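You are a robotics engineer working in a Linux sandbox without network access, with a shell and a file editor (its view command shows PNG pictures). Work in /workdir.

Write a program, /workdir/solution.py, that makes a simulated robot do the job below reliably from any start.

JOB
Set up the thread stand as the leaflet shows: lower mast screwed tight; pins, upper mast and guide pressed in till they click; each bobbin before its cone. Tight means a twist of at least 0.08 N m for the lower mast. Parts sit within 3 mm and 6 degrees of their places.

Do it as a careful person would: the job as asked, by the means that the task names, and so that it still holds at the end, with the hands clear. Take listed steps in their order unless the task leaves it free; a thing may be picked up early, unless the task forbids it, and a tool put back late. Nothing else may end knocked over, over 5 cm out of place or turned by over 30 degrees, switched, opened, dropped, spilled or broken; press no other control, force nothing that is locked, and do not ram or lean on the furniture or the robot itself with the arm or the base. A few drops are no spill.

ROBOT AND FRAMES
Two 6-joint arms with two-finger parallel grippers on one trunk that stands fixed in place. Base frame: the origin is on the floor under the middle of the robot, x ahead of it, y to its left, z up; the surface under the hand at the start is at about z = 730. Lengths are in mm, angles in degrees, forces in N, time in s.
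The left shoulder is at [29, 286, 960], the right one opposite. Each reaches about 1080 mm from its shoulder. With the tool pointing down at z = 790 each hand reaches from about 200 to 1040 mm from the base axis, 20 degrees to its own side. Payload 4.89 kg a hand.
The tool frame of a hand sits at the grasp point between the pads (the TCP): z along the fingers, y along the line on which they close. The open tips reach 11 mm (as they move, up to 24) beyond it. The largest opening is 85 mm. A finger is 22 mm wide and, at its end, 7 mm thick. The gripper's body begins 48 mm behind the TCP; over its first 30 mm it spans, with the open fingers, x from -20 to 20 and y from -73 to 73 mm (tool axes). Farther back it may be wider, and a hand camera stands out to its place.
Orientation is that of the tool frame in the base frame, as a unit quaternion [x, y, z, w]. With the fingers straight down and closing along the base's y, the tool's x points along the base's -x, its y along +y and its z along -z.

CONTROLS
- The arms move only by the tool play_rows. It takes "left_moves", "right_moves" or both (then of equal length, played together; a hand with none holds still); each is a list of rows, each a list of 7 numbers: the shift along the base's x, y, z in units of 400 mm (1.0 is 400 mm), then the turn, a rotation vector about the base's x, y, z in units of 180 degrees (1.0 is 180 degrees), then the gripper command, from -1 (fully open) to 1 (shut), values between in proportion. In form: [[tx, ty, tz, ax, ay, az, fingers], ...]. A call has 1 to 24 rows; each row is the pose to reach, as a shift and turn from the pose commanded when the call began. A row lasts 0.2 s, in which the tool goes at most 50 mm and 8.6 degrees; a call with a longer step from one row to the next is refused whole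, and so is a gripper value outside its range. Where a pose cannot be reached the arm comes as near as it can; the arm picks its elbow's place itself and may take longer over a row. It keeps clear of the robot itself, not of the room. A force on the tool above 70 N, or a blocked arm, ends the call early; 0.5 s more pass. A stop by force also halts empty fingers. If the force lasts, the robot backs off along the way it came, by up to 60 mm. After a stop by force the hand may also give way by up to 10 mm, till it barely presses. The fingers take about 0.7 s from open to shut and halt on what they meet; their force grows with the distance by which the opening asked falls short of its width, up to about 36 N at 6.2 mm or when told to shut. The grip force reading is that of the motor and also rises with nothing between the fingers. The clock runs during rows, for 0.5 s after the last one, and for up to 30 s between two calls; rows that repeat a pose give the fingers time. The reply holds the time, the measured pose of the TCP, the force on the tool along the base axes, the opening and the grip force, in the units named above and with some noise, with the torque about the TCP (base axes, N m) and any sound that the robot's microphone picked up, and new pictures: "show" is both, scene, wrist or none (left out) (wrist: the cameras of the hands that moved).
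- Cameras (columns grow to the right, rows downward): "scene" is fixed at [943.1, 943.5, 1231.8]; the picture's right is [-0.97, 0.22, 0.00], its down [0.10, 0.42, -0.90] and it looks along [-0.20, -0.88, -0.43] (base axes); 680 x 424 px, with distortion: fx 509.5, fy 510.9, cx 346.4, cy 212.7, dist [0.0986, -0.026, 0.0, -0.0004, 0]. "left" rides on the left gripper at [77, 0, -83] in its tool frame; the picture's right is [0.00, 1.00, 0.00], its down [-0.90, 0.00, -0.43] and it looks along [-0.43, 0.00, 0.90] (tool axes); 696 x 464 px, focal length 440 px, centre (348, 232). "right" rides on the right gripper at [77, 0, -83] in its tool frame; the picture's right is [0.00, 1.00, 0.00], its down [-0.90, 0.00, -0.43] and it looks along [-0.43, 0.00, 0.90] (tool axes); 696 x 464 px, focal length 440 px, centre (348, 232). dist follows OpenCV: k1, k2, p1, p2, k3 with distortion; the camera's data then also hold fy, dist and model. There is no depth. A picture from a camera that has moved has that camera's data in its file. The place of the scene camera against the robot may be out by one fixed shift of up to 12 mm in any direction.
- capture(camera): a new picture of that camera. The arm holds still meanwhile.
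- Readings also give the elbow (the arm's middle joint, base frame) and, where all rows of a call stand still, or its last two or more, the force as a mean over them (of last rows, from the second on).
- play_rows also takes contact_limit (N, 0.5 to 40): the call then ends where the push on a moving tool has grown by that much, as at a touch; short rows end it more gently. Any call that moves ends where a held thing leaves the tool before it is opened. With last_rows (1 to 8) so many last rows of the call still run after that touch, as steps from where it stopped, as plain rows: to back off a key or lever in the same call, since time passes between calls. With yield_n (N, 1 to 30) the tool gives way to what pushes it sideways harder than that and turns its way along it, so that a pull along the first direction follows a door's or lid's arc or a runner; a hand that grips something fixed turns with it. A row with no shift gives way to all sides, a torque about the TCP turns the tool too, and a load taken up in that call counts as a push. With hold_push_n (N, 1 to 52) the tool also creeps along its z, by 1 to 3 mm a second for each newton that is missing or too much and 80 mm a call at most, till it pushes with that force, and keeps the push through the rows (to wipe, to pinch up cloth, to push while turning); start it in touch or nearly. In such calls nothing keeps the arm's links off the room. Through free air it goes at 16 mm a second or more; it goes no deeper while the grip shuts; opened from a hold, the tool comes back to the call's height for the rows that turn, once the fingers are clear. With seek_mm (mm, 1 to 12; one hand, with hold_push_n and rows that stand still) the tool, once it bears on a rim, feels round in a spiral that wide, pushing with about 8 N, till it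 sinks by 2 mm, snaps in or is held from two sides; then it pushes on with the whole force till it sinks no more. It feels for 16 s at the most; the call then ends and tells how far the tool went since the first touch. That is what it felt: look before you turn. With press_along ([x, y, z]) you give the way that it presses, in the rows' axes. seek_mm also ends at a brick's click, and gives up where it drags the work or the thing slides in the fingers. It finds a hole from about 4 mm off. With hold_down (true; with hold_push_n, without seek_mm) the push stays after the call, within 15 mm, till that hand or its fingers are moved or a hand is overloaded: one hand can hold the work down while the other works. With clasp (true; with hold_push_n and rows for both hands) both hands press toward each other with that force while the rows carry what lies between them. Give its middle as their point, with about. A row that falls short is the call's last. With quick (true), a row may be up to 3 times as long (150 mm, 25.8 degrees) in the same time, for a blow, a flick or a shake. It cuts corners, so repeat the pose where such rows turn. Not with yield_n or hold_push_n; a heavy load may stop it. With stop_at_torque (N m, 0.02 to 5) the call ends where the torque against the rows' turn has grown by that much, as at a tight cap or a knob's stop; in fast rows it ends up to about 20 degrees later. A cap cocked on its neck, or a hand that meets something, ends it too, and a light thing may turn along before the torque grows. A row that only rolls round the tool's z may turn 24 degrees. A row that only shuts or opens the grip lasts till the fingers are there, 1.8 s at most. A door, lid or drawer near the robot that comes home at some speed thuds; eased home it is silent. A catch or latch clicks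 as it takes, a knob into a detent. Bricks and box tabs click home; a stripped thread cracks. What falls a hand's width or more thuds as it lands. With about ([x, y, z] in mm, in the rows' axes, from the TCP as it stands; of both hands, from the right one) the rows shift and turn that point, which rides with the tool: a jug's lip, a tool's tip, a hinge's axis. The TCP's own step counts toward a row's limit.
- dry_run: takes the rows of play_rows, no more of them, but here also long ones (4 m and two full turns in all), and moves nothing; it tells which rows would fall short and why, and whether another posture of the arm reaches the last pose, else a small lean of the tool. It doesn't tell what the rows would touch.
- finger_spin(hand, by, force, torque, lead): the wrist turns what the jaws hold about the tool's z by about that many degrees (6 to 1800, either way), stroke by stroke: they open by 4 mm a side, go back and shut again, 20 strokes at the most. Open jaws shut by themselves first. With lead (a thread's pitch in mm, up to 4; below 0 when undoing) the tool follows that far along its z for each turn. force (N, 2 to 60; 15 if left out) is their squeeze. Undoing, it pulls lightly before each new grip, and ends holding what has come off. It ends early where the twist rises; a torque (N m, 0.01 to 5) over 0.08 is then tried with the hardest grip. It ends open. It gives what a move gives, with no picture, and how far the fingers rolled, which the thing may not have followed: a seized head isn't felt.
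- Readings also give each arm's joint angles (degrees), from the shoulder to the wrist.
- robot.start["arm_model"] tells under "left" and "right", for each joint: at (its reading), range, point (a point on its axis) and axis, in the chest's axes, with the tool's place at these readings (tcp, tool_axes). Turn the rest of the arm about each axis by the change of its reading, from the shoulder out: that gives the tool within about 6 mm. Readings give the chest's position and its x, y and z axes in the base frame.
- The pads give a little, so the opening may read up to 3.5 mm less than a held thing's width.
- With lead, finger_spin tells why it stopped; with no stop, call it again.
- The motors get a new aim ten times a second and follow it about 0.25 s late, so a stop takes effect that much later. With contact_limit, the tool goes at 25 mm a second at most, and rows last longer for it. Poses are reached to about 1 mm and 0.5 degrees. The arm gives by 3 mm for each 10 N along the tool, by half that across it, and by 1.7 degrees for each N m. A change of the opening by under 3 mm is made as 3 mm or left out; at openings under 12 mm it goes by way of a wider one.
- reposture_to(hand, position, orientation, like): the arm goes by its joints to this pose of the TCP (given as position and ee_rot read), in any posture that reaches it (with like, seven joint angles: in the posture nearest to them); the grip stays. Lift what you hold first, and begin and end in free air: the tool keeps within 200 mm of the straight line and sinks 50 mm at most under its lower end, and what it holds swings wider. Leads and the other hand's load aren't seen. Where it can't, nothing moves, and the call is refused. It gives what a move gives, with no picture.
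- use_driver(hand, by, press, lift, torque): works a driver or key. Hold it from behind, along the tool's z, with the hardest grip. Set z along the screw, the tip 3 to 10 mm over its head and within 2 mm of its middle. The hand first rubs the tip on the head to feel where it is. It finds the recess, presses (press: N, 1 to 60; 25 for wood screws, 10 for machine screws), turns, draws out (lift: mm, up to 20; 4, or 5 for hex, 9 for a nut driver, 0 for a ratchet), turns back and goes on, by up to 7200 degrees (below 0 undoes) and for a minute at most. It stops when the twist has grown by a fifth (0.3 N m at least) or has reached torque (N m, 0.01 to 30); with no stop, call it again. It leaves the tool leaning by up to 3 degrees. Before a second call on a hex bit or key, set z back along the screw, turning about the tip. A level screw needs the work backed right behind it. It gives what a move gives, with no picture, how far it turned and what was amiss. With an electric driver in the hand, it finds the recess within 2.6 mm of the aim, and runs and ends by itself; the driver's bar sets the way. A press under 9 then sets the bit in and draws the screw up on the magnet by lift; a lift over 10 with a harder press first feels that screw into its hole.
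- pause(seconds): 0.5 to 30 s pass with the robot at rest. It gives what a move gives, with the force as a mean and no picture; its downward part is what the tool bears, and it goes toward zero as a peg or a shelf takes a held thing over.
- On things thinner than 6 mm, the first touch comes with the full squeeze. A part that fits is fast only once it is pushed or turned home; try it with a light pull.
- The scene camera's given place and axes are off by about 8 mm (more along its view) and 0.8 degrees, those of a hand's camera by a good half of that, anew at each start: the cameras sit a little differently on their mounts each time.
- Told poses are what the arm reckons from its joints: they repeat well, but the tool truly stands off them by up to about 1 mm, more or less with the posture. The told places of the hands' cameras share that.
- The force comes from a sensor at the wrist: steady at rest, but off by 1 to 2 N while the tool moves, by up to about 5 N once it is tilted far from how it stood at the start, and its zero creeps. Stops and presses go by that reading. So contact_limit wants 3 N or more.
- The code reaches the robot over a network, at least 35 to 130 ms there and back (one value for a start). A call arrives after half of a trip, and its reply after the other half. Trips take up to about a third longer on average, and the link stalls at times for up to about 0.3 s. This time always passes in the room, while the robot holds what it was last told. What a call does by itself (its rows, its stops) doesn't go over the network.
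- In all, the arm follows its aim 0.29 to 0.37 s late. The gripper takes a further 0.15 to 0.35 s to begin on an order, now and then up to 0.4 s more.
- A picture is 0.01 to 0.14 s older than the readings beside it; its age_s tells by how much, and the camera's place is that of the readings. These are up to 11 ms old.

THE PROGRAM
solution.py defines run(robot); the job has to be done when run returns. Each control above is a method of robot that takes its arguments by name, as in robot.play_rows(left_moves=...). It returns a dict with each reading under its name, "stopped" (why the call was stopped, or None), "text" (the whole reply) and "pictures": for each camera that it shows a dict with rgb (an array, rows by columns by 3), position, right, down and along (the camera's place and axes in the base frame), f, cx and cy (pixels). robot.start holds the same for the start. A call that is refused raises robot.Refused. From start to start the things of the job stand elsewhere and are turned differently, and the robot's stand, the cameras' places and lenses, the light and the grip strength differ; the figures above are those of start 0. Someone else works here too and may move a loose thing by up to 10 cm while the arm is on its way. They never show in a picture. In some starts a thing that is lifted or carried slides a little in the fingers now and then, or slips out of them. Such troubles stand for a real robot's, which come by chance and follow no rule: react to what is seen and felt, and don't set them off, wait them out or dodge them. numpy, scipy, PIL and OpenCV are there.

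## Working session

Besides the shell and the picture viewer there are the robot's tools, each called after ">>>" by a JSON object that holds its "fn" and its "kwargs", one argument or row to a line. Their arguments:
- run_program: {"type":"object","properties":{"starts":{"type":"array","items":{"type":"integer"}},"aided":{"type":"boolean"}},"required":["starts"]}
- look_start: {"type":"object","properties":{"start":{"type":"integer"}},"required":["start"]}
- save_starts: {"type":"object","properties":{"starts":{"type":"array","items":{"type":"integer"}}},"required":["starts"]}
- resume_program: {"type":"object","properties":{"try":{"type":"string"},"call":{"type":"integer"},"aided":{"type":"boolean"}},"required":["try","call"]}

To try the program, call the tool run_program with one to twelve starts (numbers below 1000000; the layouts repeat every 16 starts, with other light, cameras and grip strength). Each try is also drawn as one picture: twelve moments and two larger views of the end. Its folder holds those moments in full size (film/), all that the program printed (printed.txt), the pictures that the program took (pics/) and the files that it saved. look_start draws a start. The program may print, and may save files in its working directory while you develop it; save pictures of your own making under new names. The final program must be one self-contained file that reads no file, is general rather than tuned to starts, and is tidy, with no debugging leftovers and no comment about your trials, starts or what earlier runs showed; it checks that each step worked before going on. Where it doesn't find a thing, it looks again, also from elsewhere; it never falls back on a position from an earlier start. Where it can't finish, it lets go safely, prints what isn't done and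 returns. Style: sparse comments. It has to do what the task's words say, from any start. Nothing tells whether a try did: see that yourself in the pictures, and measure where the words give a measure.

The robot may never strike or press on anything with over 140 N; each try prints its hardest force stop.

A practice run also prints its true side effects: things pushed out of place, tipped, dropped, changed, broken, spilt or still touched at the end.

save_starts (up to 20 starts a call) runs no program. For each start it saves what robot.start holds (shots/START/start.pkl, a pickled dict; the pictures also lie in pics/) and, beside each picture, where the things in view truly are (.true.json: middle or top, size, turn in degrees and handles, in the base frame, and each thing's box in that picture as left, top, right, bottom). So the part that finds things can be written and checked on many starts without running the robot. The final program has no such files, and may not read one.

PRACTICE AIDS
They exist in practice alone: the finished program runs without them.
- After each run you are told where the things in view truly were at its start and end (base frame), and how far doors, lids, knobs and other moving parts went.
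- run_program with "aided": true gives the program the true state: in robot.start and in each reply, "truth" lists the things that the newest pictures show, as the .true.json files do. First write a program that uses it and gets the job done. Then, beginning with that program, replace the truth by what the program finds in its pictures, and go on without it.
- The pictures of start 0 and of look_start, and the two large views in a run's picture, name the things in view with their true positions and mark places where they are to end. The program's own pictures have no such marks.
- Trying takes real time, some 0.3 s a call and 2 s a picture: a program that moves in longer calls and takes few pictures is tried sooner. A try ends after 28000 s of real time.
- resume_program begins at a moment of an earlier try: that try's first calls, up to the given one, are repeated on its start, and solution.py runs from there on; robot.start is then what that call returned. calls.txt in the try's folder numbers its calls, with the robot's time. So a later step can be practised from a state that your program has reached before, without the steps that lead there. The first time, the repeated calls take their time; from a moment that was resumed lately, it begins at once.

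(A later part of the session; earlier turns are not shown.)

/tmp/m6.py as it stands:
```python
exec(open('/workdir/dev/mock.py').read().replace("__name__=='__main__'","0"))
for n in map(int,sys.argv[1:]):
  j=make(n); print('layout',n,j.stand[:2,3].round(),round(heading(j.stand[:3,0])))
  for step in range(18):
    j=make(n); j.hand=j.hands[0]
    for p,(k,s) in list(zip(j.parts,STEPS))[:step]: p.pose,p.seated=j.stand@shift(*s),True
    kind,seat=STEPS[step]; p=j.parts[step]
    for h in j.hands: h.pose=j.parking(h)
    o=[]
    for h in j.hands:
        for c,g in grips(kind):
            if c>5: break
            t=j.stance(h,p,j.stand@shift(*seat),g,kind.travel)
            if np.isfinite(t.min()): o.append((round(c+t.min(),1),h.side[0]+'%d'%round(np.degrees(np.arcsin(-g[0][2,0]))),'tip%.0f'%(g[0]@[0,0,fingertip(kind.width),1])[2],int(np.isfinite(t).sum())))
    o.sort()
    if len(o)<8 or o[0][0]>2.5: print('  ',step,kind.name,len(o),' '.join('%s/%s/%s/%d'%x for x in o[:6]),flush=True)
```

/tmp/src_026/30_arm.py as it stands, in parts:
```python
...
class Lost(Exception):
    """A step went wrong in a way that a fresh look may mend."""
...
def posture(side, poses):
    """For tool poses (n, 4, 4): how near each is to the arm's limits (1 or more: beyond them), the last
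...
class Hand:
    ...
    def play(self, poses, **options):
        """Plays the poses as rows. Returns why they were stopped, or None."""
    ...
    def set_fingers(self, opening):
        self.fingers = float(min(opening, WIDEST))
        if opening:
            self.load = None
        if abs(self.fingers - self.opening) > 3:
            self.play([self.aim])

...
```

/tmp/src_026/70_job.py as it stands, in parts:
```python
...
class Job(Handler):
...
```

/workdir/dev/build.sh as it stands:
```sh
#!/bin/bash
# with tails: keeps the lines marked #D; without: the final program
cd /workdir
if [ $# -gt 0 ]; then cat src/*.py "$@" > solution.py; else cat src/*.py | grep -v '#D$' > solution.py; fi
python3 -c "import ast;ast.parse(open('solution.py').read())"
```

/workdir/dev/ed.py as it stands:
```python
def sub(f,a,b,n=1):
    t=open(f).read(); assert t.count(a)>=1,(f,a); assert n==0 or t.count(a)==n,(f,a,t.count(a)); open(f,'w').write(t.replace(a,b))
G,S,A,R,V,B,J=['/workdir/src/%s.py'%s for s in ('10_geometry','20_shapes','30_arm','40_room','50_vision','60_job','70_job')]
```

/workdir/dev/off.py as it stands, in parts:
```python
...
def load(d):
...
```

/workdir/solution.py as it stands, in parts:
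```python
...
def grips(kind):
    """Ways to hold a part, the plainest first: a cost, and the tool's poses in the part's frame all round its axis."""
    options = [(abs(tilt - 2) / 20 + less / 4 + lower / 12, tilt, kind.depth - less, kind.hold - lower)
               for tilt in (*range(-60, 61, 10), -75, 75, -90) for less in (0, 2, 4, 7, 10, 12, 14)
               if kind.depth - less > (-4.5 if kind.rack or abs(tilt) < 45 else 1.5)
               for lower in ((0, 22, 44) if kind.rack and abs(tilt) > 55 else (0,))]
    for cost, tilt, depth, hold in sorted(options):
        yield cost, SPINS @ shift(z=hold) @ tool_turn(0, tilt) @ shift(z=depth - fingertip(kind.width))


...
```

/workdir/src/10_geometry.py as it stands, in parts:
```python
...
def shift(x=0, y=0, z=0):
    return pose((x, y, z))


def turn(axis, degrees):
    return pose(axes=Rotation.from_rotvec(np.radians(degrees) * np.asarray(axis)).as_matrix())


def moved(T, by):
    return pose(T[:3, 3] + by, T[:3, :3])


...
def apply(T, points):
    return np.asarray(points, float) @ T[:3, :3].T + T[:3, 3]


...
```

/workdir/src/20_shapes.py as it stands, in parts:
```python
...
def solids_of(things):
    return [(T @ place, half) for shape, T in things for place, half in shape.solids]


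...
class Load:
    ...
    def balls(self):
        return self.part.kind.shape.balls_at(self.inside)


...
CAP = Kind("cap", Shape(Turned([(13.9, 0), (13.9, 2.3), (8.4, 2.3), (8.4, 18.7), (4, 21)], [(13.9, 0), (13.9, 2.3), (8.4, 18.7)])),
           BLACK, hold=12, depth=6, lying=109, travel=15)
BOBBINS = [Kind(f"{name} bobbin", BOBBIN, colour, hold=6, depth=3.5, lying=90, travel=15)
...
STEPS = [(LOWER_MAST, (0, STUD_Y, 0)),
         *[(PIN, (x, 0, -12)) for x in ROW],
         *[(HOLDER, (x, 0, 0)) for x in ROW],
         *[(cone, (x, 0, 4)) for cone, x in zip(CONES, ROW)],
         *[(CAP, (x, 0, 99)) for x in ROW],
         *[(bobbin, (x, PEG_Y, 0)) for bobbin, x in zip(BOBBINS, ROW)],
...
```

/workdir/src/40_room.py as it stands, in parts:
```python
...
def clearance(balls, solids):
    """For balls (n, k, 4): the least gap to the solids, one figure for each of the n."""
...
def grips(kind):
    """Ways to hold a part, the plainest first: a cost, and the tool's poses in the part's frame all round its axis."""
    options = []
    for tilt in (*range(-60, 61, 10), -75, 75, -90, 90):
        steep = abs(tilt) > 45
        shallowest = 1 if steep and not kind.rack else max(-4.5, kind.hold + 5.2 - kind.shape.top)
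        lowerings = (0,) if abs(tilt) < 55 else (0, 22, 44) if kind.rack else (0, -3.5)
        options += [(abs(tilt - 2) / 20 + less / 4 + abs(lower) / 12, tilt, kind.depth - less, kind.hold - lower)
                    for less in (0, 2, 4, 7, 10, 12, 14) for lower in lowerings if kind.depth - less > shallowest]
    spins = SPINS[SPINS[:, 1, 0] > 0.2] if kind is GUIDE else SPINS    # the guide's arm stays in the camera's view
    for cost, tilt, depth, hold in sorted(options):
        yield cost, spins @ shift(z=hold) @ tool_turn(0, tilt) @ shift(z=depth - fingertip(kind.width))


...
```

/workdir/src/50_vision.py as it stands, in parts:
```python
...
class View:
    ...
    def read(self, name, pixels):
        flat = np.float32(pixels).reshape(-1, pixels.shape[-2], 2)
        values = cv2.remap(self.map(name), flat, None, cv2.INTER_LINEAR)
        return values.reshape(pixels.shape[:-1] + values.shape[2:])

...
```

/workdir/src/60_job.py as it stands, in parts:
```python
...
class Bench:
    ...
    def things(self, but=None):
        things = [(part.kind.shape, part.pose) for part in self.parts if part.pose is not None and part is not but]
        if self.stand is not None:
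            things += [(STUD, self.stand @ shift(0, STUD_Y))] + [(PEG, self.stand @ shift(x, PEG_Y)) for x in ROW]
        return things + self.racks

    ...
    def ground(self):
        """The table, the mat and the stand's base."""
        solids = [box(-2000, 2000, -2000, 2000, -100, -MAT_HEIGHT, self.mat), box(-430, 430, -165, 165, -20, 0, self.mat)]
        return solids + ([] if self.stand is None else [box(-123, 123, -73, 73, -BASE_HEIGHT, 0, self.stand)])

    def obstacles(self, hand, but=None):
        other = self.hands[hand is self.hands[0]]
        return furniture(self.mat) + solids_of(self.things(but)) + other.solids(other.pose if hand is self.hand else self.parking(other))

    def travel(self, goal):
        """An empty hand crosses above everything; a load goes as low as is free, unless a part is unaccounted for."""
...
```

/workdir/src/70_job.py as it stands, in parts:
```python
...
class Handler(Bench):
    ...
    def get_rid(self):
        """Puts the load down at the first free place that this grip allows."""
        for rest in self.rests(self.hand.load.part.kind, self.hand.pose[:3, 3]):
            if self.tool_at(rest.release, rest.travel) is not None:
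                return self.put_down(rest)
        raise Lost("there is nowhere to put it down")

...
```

```bash
cd /workdir; pkill -f m6.py; python3 - <<'EOF'
exec(open('/workdir/dev/ed.py').read())
sub(R,"        lowerings = (0,) if abs(tilt) < 55 else (0, 22, 44) if kind.rack else (0, -3.5)\n","        lowerings = (0, 22, 44) if kind.rack and abs(tilt) > 55 else (0,)\n")
sub(R,"abs(lower) / 12","lower / 12")
sub(R,'''        steep = abs(tilt) > 45
        shallowest = 1 if steep and not kind.rack else''','''        shallowest = 1 if abs(tilt) > 45 and not kind.rack else''')
sub(S,"BLACK, hold=12, depth=6","BLACK, hold=15, depth=9")
EOF
cat > dev/drop.py <<'EOF'

# ---- dev tail: drops some parts on purpose, to practise the recovery
_ins=Job.insert
_DR={}
TRIES=6
def _ins2(j,seat):
    hand=j.hand
    if not _DR:
        rng=np.random.default_rng(int(j.robot.start['pictures']['left']['rgb'].sum())); _DR['rng']=rng
        _DR['steps']={int(rng.choice(s)) for s in DROPS}; print('DROPS',_DR['steps'])
    if j.done in _DR['steps']:
        _DR['steps'].discard(j.done); rng=_DR['rng']; load=hand.load
        for _ in range(400):
            spot=apply(j.mat,[rng.uniform(-300,300),rng.uniform(-100,80),0])
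            if clearance(np.array([[[*spot+20*Z,20]]]),solids_of(j.things())+j.ground()[2:])[0]<25: continue
            T=turn(Z,rng.uniform(0,360))@turn(X,rng.uniform(*LEAN))@turn(Z,rng.uniform(0,360))
            T=moved(T,spot+rng.uniform(40,90)*Z-apply(T,load.part.kind.shape.middle))@inv(load.inside)
            if posture(hand.side,T[None])[0][0]<.8 and clearance(hand.balls(T[None],60,load.balls()),j.ground()+j.obstacles(hand))[0]>12:
                try: j.travel(T)
                except Lost: continue
                print(' DROP',load.part.kind.name,apply(inv(j.mat),spot).round())
                hand.set_fingers(load.width+16); hand.play([hand.aim]*2)
                raise Lost('dropped on purpose')
    return _ins(j,seat)
Job.insert=_ins2
_asm=Job.assemble
def _asm2(j):
    while j.done<18:
        try: _asm(j)
        except Lost as e:
            print('SKIP',e)
            if j.hand.load: j.get_rid()
            kind=STEPS[j.done][0]; p=min((p for p in j.parts if p.kind is kind and not p.seated),key=lambda p:p.pose is not None)
            p.seated=True
            if p.pose is None: p.pose=j.mat@shift(0,0,-300)
Job.assemble=_asm2
DROPS=[(6,),(12,),(13,14,15)]
LEAN=(70,100)
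EOF
dev/build.sh dev/rec.py dev/drop.py; (timeout 550 python3 dev/mock.py 0 7 & timeout 550 python3 dev/mock2.py 1 12; wait)
```

```text
1 cap [ 307. -105.   14.] cpu25  ['FAILED: there is no way to take it']
1 cap [306. -59.  14.] cpu2 l-75 []
1 cap [211. -25.  14.] cpu2 l-90 []
1 cap [  41. -138.   14.] cpu15 l90 l0 []
0 t498 cpu47 l0 l20 l30 l40 l30 l30 l30 l0 l0 l10 l0 l0 l0 l10 l10 l10 l0 l0 []
7 t498 cpu62 l0 l0 l0 l0 l30 l20 l30 l10 l0 l0 l0 l0 l20 l10 l10 l0 l0 l0 []
```

>>> {"fn": "run_program", "kwargs": {
  "starts": [96,105,110,99,113,106]
}}

```text
start 96: the program ran to its end; ended at 991 s after 442 calls; force stops 0; side effects: none; picture: runs/030_start96/film.png
truly, at the start (base frame, mm): stand base middle [725.0, 124.0, 754.0], turned -135.0 degrees; cone holder middle [840.0, 263.0, 759.0], turned -131.0 degrees; red thread cone middle [515.0, -262.0, 786.0], turned -139.0 degrees; spool cap middle [471.0, 97.0, 740.0], turned -7.0 degrees; red wound bobbin middle [866.0, 81.0, 745.0], turned -135.0 degrees; cone holder middle [996.0, 401.0, 759.0], turned 120.0 degrees; cream thread cone middle [857.0, 386.0, 786.0], turned -113.0 degrees; spool cap middle [634.0, 230.0, 749.0], turned -163.0 degrees; cream wound bobbin middle [762.0, -32.0, 745.0], turned -150.0 degrees; cone holder middle [561.0, 136.0, 759.0], turned -40.0 degrees; teal thread cone middle [899.0, 227.0, 786.0], turned 45.0 degrees; spool cap middle [721.0, 288.0, 749.0], turned -56.0 degrees; teal wound bobbin middle [750.0, -78.0, 745.0], turned -18.0 degrees; spool pin middle [1040.0, 240.0, 802.0], turned -135.0 degrees; spool pin middle [1001.0, 201.0, 802.0], turned -135.0 degrees; spool pin middle [962.0, 162.0, 802.0], turned -135.0 degrees
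truly, at the end (base frame, mm): stand base middle [725.0, 124.0, 754.0], turned -135.0 degrees; cone holder middle [725.0, 123.0, 775.0], turned -116.0 degrees; red thread cone middle [781.0, 181.0, 806.0], turned -94.0 degrees; spool cap middle [726.0, 124.0, 864.0], turned 9.0 degrees; red wound bobbin middle [745.0, 217.0, 761.0], turned -133.0 degrees; cone holder middle [781.0, 180.0, 775.0], turned 105.0 degrees; cream thread cone middle [726.0, 124.0, 806.0], turned -68.0 degrees; spool cap middle [669.0, 67.0, 864.0], turned -44.0 degrees; cream wound bobbin middle [688.0, 160.0, 761.0], turned -104.0 degrees; cone holder middle [669.0, 67.0, 775.0], turned 120.0 degrees; teal thread cone middle [669.0, 68.0, 806.0], turned 15.0 degrees; spool cap middle [782.0, 180.0, 864.0], turned -70.0 degrees; teal wound bobbin middle [632.0, 104.0, 761.0], turned 50.0 degrees; lower mast middle [763.0, 85.0, 805.0], turned -120.0 degrees; upper mast middle [763.0, 85.0, 893.0], turned -103.0 degrees; thread guide middle [743.0, 104.0, 948.0], turned -133.0 degrees
75 tip 14.5 [v91 c311] close 0.76 [-0.   0.1  0. ] 0.2 grip 16.8/16.8 38N
 [v92 c316] [v93 c319] hand 0.76 0.87 [-0.2  0.4  0.2] -2.3 SLID  stand 0.00 [0. 0. 0.] [v94 c321]  stand 0.97 [-0.3  0.3 -0. ] [v95 c323] hand 0.91 0.91 [0.1 0.  0.1] 0.1   lean 0.78 [ 2.4 -1.2 -0. ]  sunk 7.8 [-0.   0.2]  left 0.1 [-1.8, -1.1, 1.1] [v96 c330] seat 0.84 [ 0.1 -0.5  0.1]  OK t 753
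plan red bobbin left cost 0 tilt 10 tip 4.5 [v97 c332] close 0.95 [ 0.1  0.3 -0.1] 0.0 grip 19.9/19.5 38N
 [v98 c337] [v99 c339] hand 0.87 0.87 [-0.1  0.3 -0.3] -0.2   stand 0.95 [ 0.1 -0.7  0.1]  sunk 8.4 [-0.   0.2]  left 0.3 [-0.3, 0.1, 0.9] [v100 c345] seat 0.92 [-0.2 -0.3  0.1]  OK t 783
plan cream bobbin left cost 0 tilt 10 tip 4.5 [v101 c347] close 0.59 [ 0.6  0.5 -0.1] 0.0 grip 20.4/19.5 38N
 [v102 c352] [v103 c354] hand 0.88 0.88 [-0.1  0.3 -0.3] -0.1   stand 0.90 [0.  0.4 0. ]  sunk 8.0 [-0.2  0.2]  left 0.2 [-0.3, 0.5, 1.1] [v104 c360] seat 0.90 [0.3 0.1 0.1]  OK t 814
plan teal bobbin left cost 0 tilt 10 tip 4.5 [v105 c362] close 0.93 [-0.   0.4 -0.1] 0.0 grip 19.6/19.5 38N
 [v106 c367] DROP teal bobbin [-263.   56.    0.]
teal bobbin: dropped on purpose
 [v107 c373] [v108 c375] [v109 c377]  spot teal bobbin 0.9 [-264.   51.   10.] 90
plan teal bobbin left cost 0 tilt 50 tip 5.0 [v110 c379] close 0.76 [ 0.  -0.1 -0.1] 0.6 grip 20.4/19.5 38N
 [v111 c384] [v112 c386] hand 0.72 0.72 [0.  0.2 0.2] 0.1   left 0.4 [0.0, 0.1, 0.8]plan teal bobbin left cost 0 tilt 10 tip 4.5 [v113 c392] close 0.86 [-0.1 -0.  -0.5] 0.1 grip 20.4/19.5 37N
 [v114 c397] [v115 c400] hand 0.85 0.85 [ 0.1  0.3 -0.1] -0.1   stand 0.97 [0.1 0.1 0.2]  sunk 7.9 [ 0.3 -0.2]  left 0.2 [-0.4, -0.1, 0.1] [v116 c406] seat 0.91 [ 0.2 -0.2  0.1]  OK t 906
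plan upper mast left cost 0 tilt 0 tip 80.0 [v117 c408] close 0.88 [-0.2  0.2 -0. ] 0.1 grip 10.0/10.0 38N
 [v118 c413] [v119 c415] hand 0.79 0.79 [-0.   0.3 -0. ] -0.1   stand 0.98 [-0.5  0.1 -0.1]  sunk 7.4 [-0.3 -0.3]  left 11.6 [-0.1, 0.4, -0.9]  push left -2.1 True [-3.6, 1.9, 19.7] [v120 c422] seat 0.85 [-0.1 -0.5 -0. ]  OK t 939
plan guide left cost 0 tilt 0 tip 5.5 [v121 c425] close 0.76 [-0.2  0.6  0.1] 0.0 grip 15.6/16.0 38N
 [v122 c430] [v123 c433] hand 0.79 0.79 [-0.3  0.3 -0. ] -0.0   stand 0.96 [ 0.2 -0.3 -0.1]  lean 0.85 [-0.8  0.5  0. ]  sunk 7.9 [0.4 0.2]  left 4.1 [0.2, 0.0, -0.4] [v124 c436] hand 0.76 0.76 [-0.1  0.1 -0. ] -0.2   square -0.4  push left -2.3 True [-1.6, 0.9, 27.5] [v125 c441] seat 0.75 [ 0.4 -0.9 -0. ]  OK t 985
real 1847 s, cpu 122 s

start 105: the program ran to its end; ended at 945 s after 410 calls; force stops 0; side effects: none; picture: runs/030_start105/film.png
truly, at the start (base frame, mm): stand base middle [744.0, 86.0, 754.0], turned -134.0 degrees; cone holder middle [852.0, 251.0, 759.0], turned -46.0 degrees; red thread cone middle [589.0, -27.0, 786.0], turned -82.0 degrees; spool cap middle [665.0, 191.0, 749.0], turned -156.0 degrees; red wound bobbin middle [886.0, 47.0, 745.0], turned -134.0 degrees; cone holder middle [801.0, 344.0, 759.0], turned -179.0 degrees; cream thread cone middle [721.0, 251.0, 786.0], turned -157.0 degrees; spool cap middle [648.0, -65.0, 749.0], turned 19.0 degrees; cream wound bobbin middle [764.0, -81.0, 745.0], turned 149.0 degrees; cone holder middle [1019.0, 337.0, 759.0], turned 163.0 degrees; teal thread cone middle [915.0, 200.0, 786.0], turned -146.0 degrees; spool cap middle [629.0, 145.0, 749.0], turned -107.0 degrees; teal wound bobbin middle [845.0, 4.0, 745.0], turned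 -134.0 degrees; spool pin middle [1056.0, 210.0, 802.0], turned -134.0 degrees; spool pin middle [1018.0, 170.0, 802.0], turned -134.0 degrees; spool pin middle [980.0, 131.0, 802.0], turned -134.0 degrees
truly, at the end (base frame, mm): stand base middle [744.0, 86.0, 754.0], turned -134.0 degrees; cone holder middle [689.0, 28.0, 775.0], turned -55.0 degrees; red thread cone middle [800.0, 144.0, 806.0], turned -67.0 degrees; spool cap middle [800.0, 144.0, 864.0], turned -156.0 degrees; red wound bobbin middle [762.0, 180.0, 761.0], turned -165.0 degrees; cone holder middle [745.0, 86.0, 775.0], turned -104.0 degrees; cream thread cone middle [745.0, 87.0, 806.0], turned -113.0 degrees; spool cap middle [744.0, 87.0, 864.0], turned 32.0 degrees; cream wound bobbin middle [707.0, 122.0, 761.0], turned 164.0 degrees; cone holder middle [800.0, 144.0, 775.0], turned 87.0 degrees; teal thread cone middle [689.0, 29.0, 806.0], turned -132.0 degrees; spool cap middle [689.0, 27.0, 864.0], turned 146.0 degrees; teal wound bobbin middle [652.0, 64.0, 761.0], turned 143.0 degrees; lower mast middle [783.0, 49.0, 805.0], turned -118.0 degrees; upper mast middle [783.0, 49.0, 893.0], turned -106.0 degrees; thread guide middle [764.0, 68.0, 948.0], turned -136.0 degrees
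.   10.] 109
cap: there is no way to take it
 [v73 c273] [v74 c275] [v75 c277]plan cap left cost 0 tilt 75 tip 14.5 [v76 c279] close 0.77 [ 0.1 -0.2  0. ] 0.3 grip 16.8/16.8 35N
 [v77 c284] [v78 c287] hand 0.80 0.80 [-0.4 -0.1  0.2] -0.1   stand 0.00 [0. 0. 0.] [v79 c289]  stand 0.96 [-0.5 -0.2 -0.1] [v80 c291] hand 0.79 0.79 [-0.1  0.   0.4] -0.2   lean 0.83 [2.9 0.5 0.4]  sunk 8.9 [-1.1 -0.3]  left 0.5 [4.5, 5.7, 2.7] [v81 c298] seat 0.85 [-0.   1.2  0.3]  OK t 707
plan red bobbin left cost 0 tilt -10 tip 4.5 [v82 c301] close 0.93 [-0.2  0.  -0. ] 0.0 grip 19.5/19.5 34N
 [v83 c306] [v84 c309] hand 0.91 0.91 [ 0.2 -0.1 -0. ] 0.0   stand 1.00 [0.2 0.3 0. ]  sunk 1.4 [ 0.2 -0.1]  sunk 7.7 [-0.6 -0.5]  left 0.4 [0.1, 0.6, 0.8] [v85 c317] seat 0.84 [ 0.3 -0.4  0. ]  OK t 746
plan cream bobbin left cost 0 tilt 10 tip 4.5 [v86 c320] close 0.91 [-0.  -0.2 -0. ] 0.0 grip 20.5/19.5 35N
 [v87 c325] [v88 c327] hand 0.89 0.89 [-0.2 -0.  -0.4] -0.1   stand 0.98 [ 0.4 -0.2  0.2]  sunk 1.8 [-0.1 -0. ]  sunk 1.5 [-0.1  0.3]  sunk 1.5 [-0.3 -0.4]  sunk 1.0 [0.4 0.4]  sunk 7.4 [-0.8 -0.3]  left 0.3 [0.6, 0.4, 1.5] [v89 c341] seat 0.89 [ 0.4 -0.2  0.1]  OK t 791
plan teal bobbin left cost 0 tilt 10 tip 4.5 [v90 c343] close 0.92 [-0.1 -0.2 -0. ] 0.0 grip 20.5/19.5 35N
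 [v91 c348] DROP teal bobbin [-290.  -84.    0.]
teal bobbin: dropped on purpose
 [v92 c354] [v93 c356] [v94 c358]  spot teal bobbin 0.89 [-305.  -70.    6.] 0
plan teal bobbin left cost 0 tilt 10 tip 4.5 [v95 c361] close 0.94 [ 0.  -0.2  0.1] 0.0 grip 20.5/19.5 35N
 [v96 c366] [v97 c368] hand 0.79 0.79 [-0.2 -0.1 -0.2] -0.3   stand 0.98 [-0.  -0.1  0.1]  sunk 7.4 [-0.4  0. ]  left -0.2 [-0.3, 0.0, 1.3] [v98 c374] seat 0.90 [ 0.1 -0.3  0.1]  OK t 859
plan upper mast left cost 0 tilt 10 tip 80.2 [v99 c376] close 0.88 [ 0.  -0.2 -0.1] 0.0 grip 9.9/10.0 35N
 [v100 c381] [v101 c383] hand 0.82 0.82 [ 0.  -0.1 -0. ] 0.1   stand 0.99 [-0.4  0.5 -0. ]  sunk 8.1 [ 0.3 -0.1]  left 10.9 [-0.4, 0.4, -0.3]  push left -0.4 True [-3.9, 1.4, 1.0] [v102 c389] seat 0.78 [ 0.5 -0.2 -0. ]  OK t 888
plan guide left cost 0 tilt 0 tip 5.5 [v103 c393] close 0.68 [-0.1 -0.   0.1] 0.0 grip 15.5/16.0 35N
 [v104 c398] [v105 c401] hand 0.77 0.77 [-0.2 -0.1 -0.4] -0.0   stand 0.95 [ 0.  -0.1 -0. ]  lean 0.80 [-0.6 -0.4  0. ]  sunk 7.8 [ 0.5 -0. ]  left 4.2 [0.2, -0.8, 0.4] [v106 c404] hand 0.76 0.76 [-0. -0. -0.] -0.0   square 0.0  push left -1.0 True [-3.8, 1.4, 27.7] [v107 c409] seat 0.81 [ 0.6 -0.1 -0.2]  OK t 938
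real 1902 s, cpu 119 s

start 110: the program ran to its end; ended at 1048 s after 438 calls; force stops 0; side effects: none; picture: runs/030_start110/film.png
truly, at the start (base frame, mm): stand base middle [425.0, 550.0, 754.0], turned -90.0 degrees; cone holder middle [400.0, 732.0, 759.0], turned -90.0 degrees; red thread cone middle [299.0, 526.0, 786.0], turned -126.0 degrees; spool cap middle [593.0, 336.0, 749.0], turned -29.0 degrees; red wound bobbin middle [555.0, 620.0, 745.0], turned -90.0 degrees; cone holder middle [355.0, 903.0, 759.0], turned -99.0 degrees; cream thread cone middle [650.0, 818.0, 777.0], turned 140.0 degrees; spool cap middle [338.0, 380.0, 749.0], turned -21.0 degrees; cream wound bobbin middle [537.0, 455.0, 745.0], turned 140.0 degrees; cone holder middle [548.0, 947.0, 759.0], turned -127.0 degrees; teal thread cone middle [485.0, 765.0, 786.0], turned -90.0 degrees; spool cap middle [475.0, 158.0, 749.0], turned -93.0 degrees; teal wound bobbin middle [555.0, 560.0, 745.0], turned -90.0 degrees; spool pin middle [565.0, 855.0, 802.0], turned -90.0 degrees; spool pin middle [565.0, 800.0, 802.0], turned -90.0 degrees; spool pin middle [565.0, 745.0, 802.0], turned -90.0 degrees
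truly, at the end (base frame, mm): stand base middle [425.0, 550.0, 754.0], turned -90.0 degrees; cone holder middle [425.0, 630.0, 775.0], turned -105.0 degrees; red thread cone middle [425.0, 630.0, 806.0], turned -141.0 degrees; spool cap middle [425.0, 630.0, 864.0], turned 16.0 degrees; red wound bobbin middle [373.0, 630.0, 761.0], turned -31.0 degrees; cone holder middle [425.0, 550.0, 775.0], turned -114.0 degrees; cream thread cone middle [425.0, 550.0, 806.0], turned -176.0 degrees; spool cap middle [425.0, 470.0, 864.0], turned 98.0 degrees; cream wound bobbin middle [373.0, 550.0, 761.0], turned -44.0 degrees; cone holder middle [425.0, 470.0, 775.0], turned -141.0 degrees; teal thread cone middle [425.0, 470.0, 806.0], turned -120.0 degrees; spool cap middle [426.0, 550.0, 864.0], turned -34.0 degrees; teal wound bobbin middle [373.0, 470.0, 761.0], turned 119.0 degrees; lower mast middle [479.0, 550.0, 805.0], turned -60.0 degrees; upper mast middle [479.0, 550.0, 893.0], turned -44.0 degrees; thread guide middle [452.0, 549.0, 948.0], turned -89.0 degrees
.   20.   11.] 109
plan cap left cost 0 tilt -75 tip 14.5 [v85 c306] close 0.83 [-0.7  0.6 -0.2] 0.0 grip 16.9/16.8 37N
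 [v86 c311] [v87 c314] hand 0.75 0.75 [-0.2  0.4  0.1] 0.2   stand 0.99 [ 0.3  0.3 -0. ]  lean 0.89 [ 1.2  0.8 -0. ]  sunk 8.0 [-0.3  0.4]  left 1.0 [1.4, -2.2, 2.5] [v88 c321] seat 0.87 [-0.6 -0.9 -0. ]  OK t 797
plan red bobbin left cost 0 tilt 10 tip 4.5 [v89 c323] close 0.82 [ 0.2  0.7 -0.1] 0.0 grip 20.3/19.5 37N
 [v90 c328] [v91 c330] hand 0.89 0.89 [ 0.4  0.3 -0.1] -0.2   stand 0.90 [-0.4  0.   0.1]  sunk 8.0 [-0.4  0. ]  left 0.9 [0.2, 0.5, 0.3] [v92 c336] seat 0.88 [ 0.3 -0.1  0.1]  OK t 828
plan cream bobbin left cost 0 tilt 10 tip 4.5 [v93 c339] close 0.91 [ 0.2 -0.4 -0.2] 0.0 grip 20.0/19.5 37N
 [v94 c344] DROP cream bobbin [-185.  -13.    0.]
cream bobbin: dropped on purpose
 [v95 c349] [v96 c351] [v97 c353]  spot cream bobbin 0.88 [-151.  -28.   10.] 90
plan cream bobbin left cost 0 tilt 50 tip 5.0 [v98 c355] close 0.62 [-2.4  0.6 -0. ] 0.7 grip 20.3/19.5 37N
 [v99 c360] [v100 c362] hand 0.36 0.74 [2.3 0.5 2.1] 1.2 SLID  left -0.5 [0.5, -0.4, 1.3]plan cream bobbin left cost 0 tilt 10 tip 4.5 [v101 c369] close 0.81 [1.4 2.  0.3] 0.1 grip 20.0/19.5 37N
 [v102 c374] [v103 c376] hand 0.80 0.80 [ 0.2  0.2 -0.1] -0.2   stand 0.94 [-0.1  0.2  0.3]  sunk 1.2 [-0.2  0.6]  sunk 1.1 [-0.   0.6]  sunk 8.0 [-0.5 -0.3]  left 0.4 [-0.3, 0.0, 0.2] [v104 c386] seat 0.74 [ 0.3 -0.1  0. ]  OK t 930
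plan teal bobbin left cost 0 tilt 0 tip 2.5 [v105 c388] close 0.93 [-0.3  0.8 -0.1] 0.0 grip 20.3/19.5 37N
 [v106 c393] [v107 c396] hand 0.84 0.84 [0.3 0.3 0.2] -0.0   stand 0.99 [ 0.3 -0.5 -0. ]  sunk 7.8 [0.4 0.1]  left 0.1 [0.3, -0.2, 0.8] [v108 c402] seat 0.83 [ 0.2 -0.1  0. ]  OK t 965
plan upper mast left cost 0 tilt 0 tip 80.0 [v109 c405] close 0.88 [-0.1  0.5 -0.1] 0.0 grip 9.9/10.0 36N
 [v110 c410] [v111 c412] hand 0.81 0.81 [ 0.1  0.3 -0.1] -0.1   stand 0.97 [-0.5  0.2 -0.1]  sunk 8.5 [0.  0.7]  left 10.5 [0.5, -0.3, 0.5]  push left -5.9 True [-3.0, -2.5, 20.7] [v112 c419] seat 0.81 [-0.7 -0.1  0. ]  OK t 1000
plan guide left cost 0 tilt 0 tip 5.5 [v113 c422] close 0.73 [-0.4 -0.2 -0.1] 0.0 grip 15.6/16.0 37N
 [v114 c427] [v115 c430] hand 0.80 0.80 [ 0.2  0.2 -0.2] -0.1   stand 0.99 [ 0.1  0.3 -0.1]  lean 0.83 [-0.5 -0.3  0. ]  sunk 7.9 [ 0.2 -0.5]  left 4.1 [0.0, 0.6, 0.6] [v116 c433] hand 0.76 0.76 [0. 0. 0.] 0.0   square -0.3  push left -2.3 True [-1.2, -1.0, 1.1] [v117 c437] seat 0.75 [ 0.7 -0.3 -0.1]  OK t 1042
real 1842 s, cpu 138 s

start 99: the program crashed; ended at 531 s after 211 calls; force stops 0; side effects: none; picture: runs/030_start99/film.png
truly, at the start (base frame, mm): stand base middle [747.0, 93.0, 754.0], turned -134.0 degrees; cone holder middle [856.0, 241.0, 759.0], turned -134.0 degrees; red thread cone middle [540.0, -291.0, 786.0], turned -169.0 degrees; spool cap middle [679.0, -140.0, 749.0], turned 174.0 degrees; red wound bobbin middle [978.0, 171.0, 745.0], turned 49.0 degrees; cone holder middle [665.0, 227.0, 756.0], turned -69.0 degrees; cream thread cone middle [953.0, 392.0, 786.0], turned 167.0 degrees; spool cap middle [650.0, -265.0, 749.0], turned -173.0 degrees; cream wound bobbin middle [745.0, -74.0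, 745.0], turned -129.0 degrees; cone holder middle [881.0, 310.0, 759.0], turned -143.0 degrees; teal thread cone middle [940.0, 206.0, 786.0], turned -134.0 degrees; spool cap middle [576.0, 93.0, 749.0], turned -53.0 degrees; teal wound bobbin middle [848.0, 10.0, 745.0], turned -134.0 degrees; spool pin middle [1060.0, 215.0, 802.0], turned -134.0 degrees; spool pin middle [1022.0, 176.0, 802.0], turned -134.0 degrees; spool pin middle [984.0, 136.0, 802.0], turned -134.0 degrees
truly, at the end (base frame, mm): stand base middle [748.0, 93.0, 754.0], turned -134.0 degrees; cone holder middle [748.0, 93.0, 775.0], turned -65.0 degrees; spool cap middle [679.0, -140.0, 749.0], turned 174.0 degrees; cone holder middle [538.0, -194.0, 759.0], turned -113.0 degrees; cream thread cone middle [953.0, 392.0, 786.0], turned 167.0 degrees; spool cap middle [650.0, -265.0, 749.0], turned -173.0 degrees; cream wound bobbin middle [745.0, -74.0, 745.0], turned -129.0 degrees; cone holder middle [803.0, 151.0, 775.0], turned -159.0 degrees; spool cap middle [576.0, 93.0, 749.0], turned -53.0 degrees; spool pin middle [692.0, 35.0, 806.0], turned -149.0 degrees; spool pin middle [748.0, 93.0, 806.0], turned -149.0 degrees; lower mast middle [787.0, 55.0, 805.0], turned -119.0 degrees; upper mast middle [608.0, -231.0, 797.0], turned -134.0 degrees; thread guide middle [477.0, -48.0, 748.0], turned -174.0 degrees; blue project board middle [765.0, 75.0, 745.0], turned -134.0 degrees; thread stand leaflet middle [939.0, -161.0, 863.0], turned -136.0 degrees
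"solution.py", line 1669, in _asm2
    try: _asm(j)
         ~~~~^^^
  File "solution.py", line 1554, in assemble
    self.recover(kind, shift(*seat), regrip=attempt % 3 == 0)
    ~~~~~~~~~~~~^^^^^^^^^^^^^^^^^^^^^^^^^^^^^^^^^^^^^^^^^^^^^
  File "solution.py", line 1546, in recover
    self.search(point)
    ~~~~~~~~~~~^^^^^^^
  File "solution.py", line 1133, in search
    self.spot(views, least)
    ~~~~~~~~~^^^^^^^^^^^^^^
  File "solution.py", line 1085, in spot
    seen[kind.shape] = list(self.sightings(plan, kind, fallen))
                       ~~~~^^^^^^^^^^^^^^^^^^^^^^^^^^^^^^^^^^^^
  File "solution.py", line 1052, in sightings
    for T in self.guesses(plan, kind, fallen):
             ~~~~~~~~~~~~^^^^^^^^^^^^^^^^^^^^
  File "solution.py", line 1048, in guesses
    yield from plan.candidates(outline, rests, allowed & free, 12 if kind.rack else 6)
               ~~~~~~~~~~~~~~~^^^^^^^^^^^^^^^^^^^^^^^^^^^^^^^^^^^^^^^^^^^^^^^^^^^^^^^^
  File "solution.py", line 783, in candidates
    a, b = self.edges(4 * round(z / 4))[:, i:i + self.size[1], j:j + self.size[0]]
           ~~~~~~~~~~^^^^^^^^^^^^^^^^^^
  File "solution.py", line 765, in edges
    self.slices[height] = now = np.pad(total / count, ((0, 0), (self.PAD,) * 2, (self.PAD,) * 2))
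                                ~~~~~~^^^^^^^^^^^^^^^^^^^^^^^^^^^^^^^^^^^^^^^^^^^^^^^^^^^^^^^^^^^
    pad_width = _as_pairs(pad_width, array.ndim, as_index=True)
    return np.broadcast_to(x, (ndim, 2)).tolist()
           ~~~~~~~~~~~~~~~^^^^^^^^^^^^^^
    return _broadcast_to(array, shape, subok=subok, readonly=True)
    it = np.nditer(
        (array,), flags=['multi_index', 'refs_ok', 'zerosize_ok'] + extras,
        op_flags=['readonly'], itershape=shape, order='C')
ValueError: operands could not be broadcast together with remapped shapes [original->remapped]: (3,2)  and requested shape (0,2)

start 113: the program ran to its end; ended at 1295 s after 546 calls; force stops 0; side effects: none; picture: runs/030_start113/film.png
truly, at the start (base frame, mm): stand base middle [424.0, 554.0, 754.0], turned -90.0 degrees; cone holder middle [399.0, 736.0, 759.0], turned -90.0 degrees; red thread cone middle [557.0, 405.0, 786.0], turned 66.0 degrees; spool cap middle [607.0, 220.0, 749.0], turned 115.0 degrees; red wound bobbin middle [554.0, 624.0, 745.0], turned -90.0 degrees; cone holder middle [453.0, 945.0, 759.0], turned -21.0 degrees; cream thread cone middle [293.0, 597.0, 786.0], turned -179.0 degrees; spool cap middle [343.0, 709.0, 749.0], turned -110.0 degrees; cream wound bobbin middle [554.0, 504.0, 745.0], turned -90.0 degrees; cone holder middle [527.0, 910.0, 759.0], turned -71.0 degrees; teal thread cone middle [501.0, 745.0, 786.0], turned -165.0 degrees; spool cap middle [274.0, 489.0, 746.0], turned -98.0 degrees; teal wound bobbin middle [554.0, 564.0, 745.0], turned -90.0 degrees; spool pin middle [564.0, 859.0, 802.0], turned -90.0 degrees; spool pin middle [564.0, 804.0, 802.0], turned -90.0 degrees; spool pin middle [564.0, 749.0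, 802.0], turned -90.0 degrees
truly, at the end (base frame, mm): stand base middle [424.0, 555.0, 754.0], turned -90.0 degrees; cone holder middle [424.0, 635.0, 775.0], turned -105.0 degrees; red thread cone middle [424.0, 635.0, 806.0], turned 95.0 degrees; spool cap middle [423.0, 634.0, 864.0], turned 175.0 degrees; red wound bobbin middle [372.0, 635.0, 761.0], turned -31.0 degrees; cone holder middle [424.0, 555.0, 775.0], turned -22.0 degrees; cream thread cone middle [424.0, 554.0, 806.0], turned 121.0 degrees; spool cap middle [424.0, 556.0, 864.0], turned -141.0 degrees; cream wound bobbin middle [372.0, 555.0, 761.0], turned -86.0 degrees; cone holder middle [424.0, 475.0, 775.0], turned 1.0 degrees; teal thread cone middle [425.0, 475.0, 806.0], turned -177.0 degrees; spool cap middle [424.0, 475.0, 864.0], turned 58.0 degrees; teal wound bobbin middle [372.0, 475.0, 761.0], turned 118.0 degrees; lower mast middle [478.0, 555.0, 805.0], turned -58.0 degrees; upper mast middle [478.0, 555.0, 893.0], turned -56.0 degrees; thread guide middle [451.0, 555.0, 948.0], turned -90.0 degrees
]  left 0.4 [0.4, -0.8, -0.1] [v125 c411] seat 0.88 [0.3 0.  0. ]  OK t 992
plan red bobbin left cost 0 tilt 10 tip 4.5 [v126 c413] close 0.96 [-0.   0.4  0.1] 0.0 grip 20.4/19.5 40N
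 [v127 c418] [v128 c420] hand 0.90 0.90 [-0.   0.  -0.3] -0.2   stand 0.96 [ 0.6 -0.5  0.1]  sunk 0.9 [0.2 0.5]  sunk 7.5 [-0.5  0.5]  left 0.7 [0.3, -0.3, 0.0] [v129 c428] seat 0.94 [-0.6 -0.1  0.1]  OK t 1026
plan cream bobbin left cost 0 tilt 10 tip 4.5 [v130 c430] close 0.81 [-0.2  0.1  0.3] 0.0 grip 19.6/19.5 41N
 [v131 c435] DROP cream bobbin [-299.  -30.    0.]
cream bobbin: dropped on purpose
 [v132 c441] [v133 c443] [v134 c445]  spot cream bobbin 0.9 [-278.  -20.   10.] 90
plan cream bobbin left cost 0 tilt 60 tip 4.2 [v135 c447] close 0.78 [ 0.2 -0.  -0.1] 0.1 grip 20.4/19.5 41N
 [v136 c452] [v137 c455] hand 0.56 0.73 [-0.5 -0.1 -0.4] -1.0 SLID  left -0.0 [0.0, -0.8, 0.8]plan cream bobbin left cost 0 tilt 10 tip 4.5 [v138 c461] close 0.90 [-1.1  1.1  0.1] 0.2 grip 20.4/19.5 41N
 [v139 c466] [v140 c468] hand 0.91 0.91 [-0.3  0.  -0.5] -0.2   stand 0.90 [-0.   0.7  0.1]  sunk 1.1 [-0.3 -0.1]  sunk 1.5 [-0.8  0.2]  sunk 1.2 [-0.7 -0.3]  sunk -0.6 [1.1 0.6]  sunk 1.3 [-1.1  0.3]  sunk -0.5 [ 1.  -1.1]  sunk 0.3 [-0.6  1. ]  sunk 7.8 [-1.1 -0.6]  left 0.6 [1.4, 0.1, -0.4] [v141 c488] seat 0.89 [ 0.3 -0.6  0.1]  OK t 1155
plan teal bobbin left cost 0 tilt 0 tip 2.5 [v142 c490] close 0.94 [-0.5  0.3  0.1] 0.0 grip 20.4/19.5 40N
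 [v143 c495] [v144 c498] hand 0.91 0.91 [-0.1 -0.  -0.2] -0.0   stand 0.98 [-0.3 -0.4  0. ]  sunk 8.1 [-0.1  0.1]  left 0.4 [-0.1, -1.1, -0.9] [v145 c504] seat 0.92 [-0.  -0.3  0. ]  OK t 1194
plan upper mast left cost 0 tilt 0 tip 80.0 [v146 c507] close 0.92 [-0.1  0.2  0.1] 0.0 grip 10.1/10.0 41N
 [v147 c512] [v148 c514] hand 0.48 0.71 [-0.6  0.2 16.2] -8.1 SLID [v149 c516] hand 0.85 0.85 [-0. -0.  0.] 0.1   stand 0.94 [ 0.  -0.  -0.1]  sunk 7.6 [ 0.2 -0.1]  left 11.4 [0.4, -1.1, -2.6]  push left -3.5 True [-0.5, -1.2, 20.7] [v150 c523] seat 0.84 [0.1 0.6 0. ]  OK t 1234
plan guide left cost 0 tilt 0 tip 5.5 [v151 c526] close 0.80 [-0.2  0.5  0.3] 0.0 grip 15.7/16.0 40N
 [v152 c531] [v153 c533] hand 0.77 0.77 [-0.2  0.1 -0.2] -0.1   stand 0.63 [ 0.9 -0.   0. ]  lean 0.81 [-0.5 -0.3 -0.1]  sunk 8.1 [ 0.1 -0. ]  left 3.9 [0.0, -1.5, -1.6] [v154 c536] hand 0.76 0.76 [-0.   0.  -0.1] -0.1   square -0.0  push left -6.8 False [-0.7, -2.0, 19.2]  PRESS 28 True [0.0, -2.5, 3.3] -12.0 [v155 c545] seat 0.82 [ 0.2 -0.7  0. ]  OK t 1288
real 2340 s, cpu 171 s

start 106: the program ran to its end; ended at 966 s after 427 calls; force stops 0; side effects: none; picture: runs/030_start106/film.png
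truly, at the start (base frame, mm): stand base middle [725.0, 124.0, 754.0], turned -135.0 degrees; cone holder middle [836.0, 270.0, 759.0], turned -135.0 degrees; red thread cone middle [702.0, -276.0, 777.0], turned -26.0 degrees; spool cap middle [569.0, 181.0, 746.0], turned 120.0 degrees; red wound bobbin middle [750.0, -21.0, 745.0], turned 180.0 degrees; cone holder middle [887.0, 396.0, 759.0], turned 91.0 degrees; cream thread cone middle [975.0, 286.0, 786.0], turned 97.0 degrees; spool cap middle [535.0, 146.0, 746.0], turned -158.0 degrees; cream wound bobbin middle [766.0, -59.0, 745.0], turned 131.0 degrees; cone holder middle [777.0, 387.0, 757.0], turned 75.0 degrees; teal thread cone middle [928.0, 208.0, 786.0], turned -10.0 degrees; spool cap middle [446.0, -121.0, 749.0], turned 7.0 degrees; teal wound bobbin middle [824.0, 39.0, 745.0], turned -135.0 degrees; spool pin middle [1040.0, 240.0, 802.0], turned -135.0 degrees; spool pin middle [1001.0, 201.0, 802.0], turned -135.0 degrees; spool pin middle [962.0, 162.0, 802.0], turned -135.0 degrees
truly, at the end (base frame, mm): stand base middle [725.0, 123.0, 754.0], turned -135.0 degrees; cone holder middle [725.0, 123.0, 775.0], turned -74.0 degrees; red thread cone middle [781.0, 180.0, 806.0], turned 19.0 degrees; spool cap middle [725.0, 123.0, 864.0], turned 121.0 degrees; red wound bobbin middle [745.0, 217.0, 761.0], turned 75.0 degrees; cone holder middle [782.0, 180.0, 775.0], turned 77.0 degrees; cream thread cone middle [725.0, 123.0, 806.0], turned 128.0 degrees; spool cap middle [669.0, 66.0, 864.0], turned -175.0 degrees; cream wound bobbin middle [688.0, 160.0, 761.0], turned 160.0 degrees; cone holder middle [669.0, 67.0, 775.0], turned -33.0 degrees; teal thread cone middle [668.0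, 66.0, 806.0], turned -24.0 degrees; spool cap middle [781.0, 180.0, 864.0], turned 37.0 degrees; teal wound bobbin middle [632.0, 104.0, 761.0], turned -22.0 degrees; lower mast middle [763.0, 85.0, 805.0], turned -120.0 degrees; upper mast middle [763.0, 85.0, 893.0], turned -102.0 degrees; thread guide middle [743.0, 103.0, 948.0], turned -132.0 degrees
0.3] 0.0   stand 0.97 [-0.3  0.  -0. ]  lean 0.85 [ 0.  -0.3 -0. ]  sunk 8.0 [ 0.  -0.5]  left 0.3 [-0.6, -0.3, 0.3] [v72 c300] seat 0.84 [0.5 0.7 0. ]  OK t 696
plan cap left cost 0 tilt 0 tip 6.0 [v73 c302] close 0.88 [-0.6  0.2  0.2] 1.9 grip 16.8/16.8 38N
 [v74 c307] [v75 c309] hand 0.78 0.78 [-0.4  0.  -0.1] -0.1   stand 0.87 [ 0.4 -0.  -0. ]  lean 0.85 [ 1.1 -0.5  0. ]  sunk 7.5 [ 0.4 -0.1]  left 0.9 [-0.1, -0.5, 0.7] [v76 c315] seat 0.80 [-0.1  1.4  0. ]  OK t 725
plan red bobbin left cost 0 tilt 10 tip 4.5 [v77 c319] close 0.91 [ 0.1 -0.3 -0. ] 0.0 grip 19.5/19.5 38N
 [v78 c324] [v79 c327] hand 0.76 0.76 [ 0.1 -0.  -0.2] 0.0   stand 1.00 [ 0.1 -0.7  0.1]  sunk 1.5 [ 0.  -0.2]  sunk 8.3 [-0.2  0.5]  left 0.3 [-0.1, -0.5, 0.5] [v80 c335] seat 0.88 [-0.8 -0.8  0.1]  OK t 766
plan cream bobbin left cost 0 tilt 10 tip 4.5 [v81 c337] close 0.55 [-0.2  0.1 -0. ] 0.0 grip 19.5/19.5 38N
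 [v82 c342] [v83 c344] hand 0.82 0.82 [-0.1  0.  -0.3] -0.1   stand 0.68 [0.3 0.5 0.1]  sunk 1.8 [0.  0.2]  sunk 7.3 [-0.1 -0.3]  left 0.5 [-0.2, 0.1, 0.6] [v84 c352] seat 0.86 [ 0.5 -0.3  0. ]  OK t 801
plan teal bobbin left cost 0 tilt 10 tip 4.5 [v85 c354] close 0.85 [-0.3  0.1  0. ] 0.0 grip 20.4/19.5 38N
 [v86 c359] DROP teal bobbin [-202.  -95.    0.]
teal bobbin: dropped on purpose
 [v87 c364] [v88 c366] [v89 c368]  spot teal bobbin 0.85 [-227.  -91.    6.] 0
plan teal bobbin left cost 0 tilt 10 tip 4.5 [v90 c371] close 0.91 [ 0.   0.2 -0.1] 0.0 grip 19.5/19.5 38N
 [v91 c376] [v92 c378] hand 0.83 0.83 [-0.1  0.1 -0. ] -0.3   stand 0.83 [-0.2  0.1  0.1]  sunk 1.3 [ 0.2 -0.3]  sunk 8.1 [-0.2  0.6]  left 0.1 [0.4, 0.3, 1.1] [v93 c386] seat 0.77 [-0.2 -0.5  0. ]  OK t 868
plan upper mast left cost 0 tilt 0 tip 80.0 [v94 c388] close 0.86 [-0.1  0.1 -0.3] 0.0 grip 9.9/10.0 38N
 [v95 c393] [v96 c395] hand 0.82 0.82 [-0.  -0.1 -0.1] -0.0   stand 0.95 [-0.4  0.2 -0.2]  sunk 8.2 [ 0.6 -0.4]  left 10.8 [-1.3, -0.6, -0.4]  push left -3.2 True [-4.6, 1.1, 19.5] [v97 c402] seat 0.81 [-0.1  0.2 -0. ]  OK t 900
plan guide left cost 0 tilt 0 tip 5.5 [v98 c406] close 0.74 [0.2 0.1 0.1] 0.0 grip 15.9/16.0 38N
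 [v99 c411] [v100 c414] hand 0.78 0.78 [-0.   0.1 -0.2] -0.1   stand 0.93 [-0.2 -0.5  0. ]  lean 0.78 [-0.1  0.1  0. ]  sunk 7.8 [ 0.1 -0.3]  left 4.2 [-0.9, -1.0, -0.6] [v101 c417] hand 0.78 0.78 [-0.  -0.  -0.1] -0.1   square -0.1  push left -7.9 False [-0.4, -0.6, 16.7]  PRESS 28 True [-1.5, 0.2, 2.7] -12.0 [v102 c426] seat 0.81 [ 0.2 -0.2 -0.2]  OK t 959
real 1897 s, cpu 104 s
```

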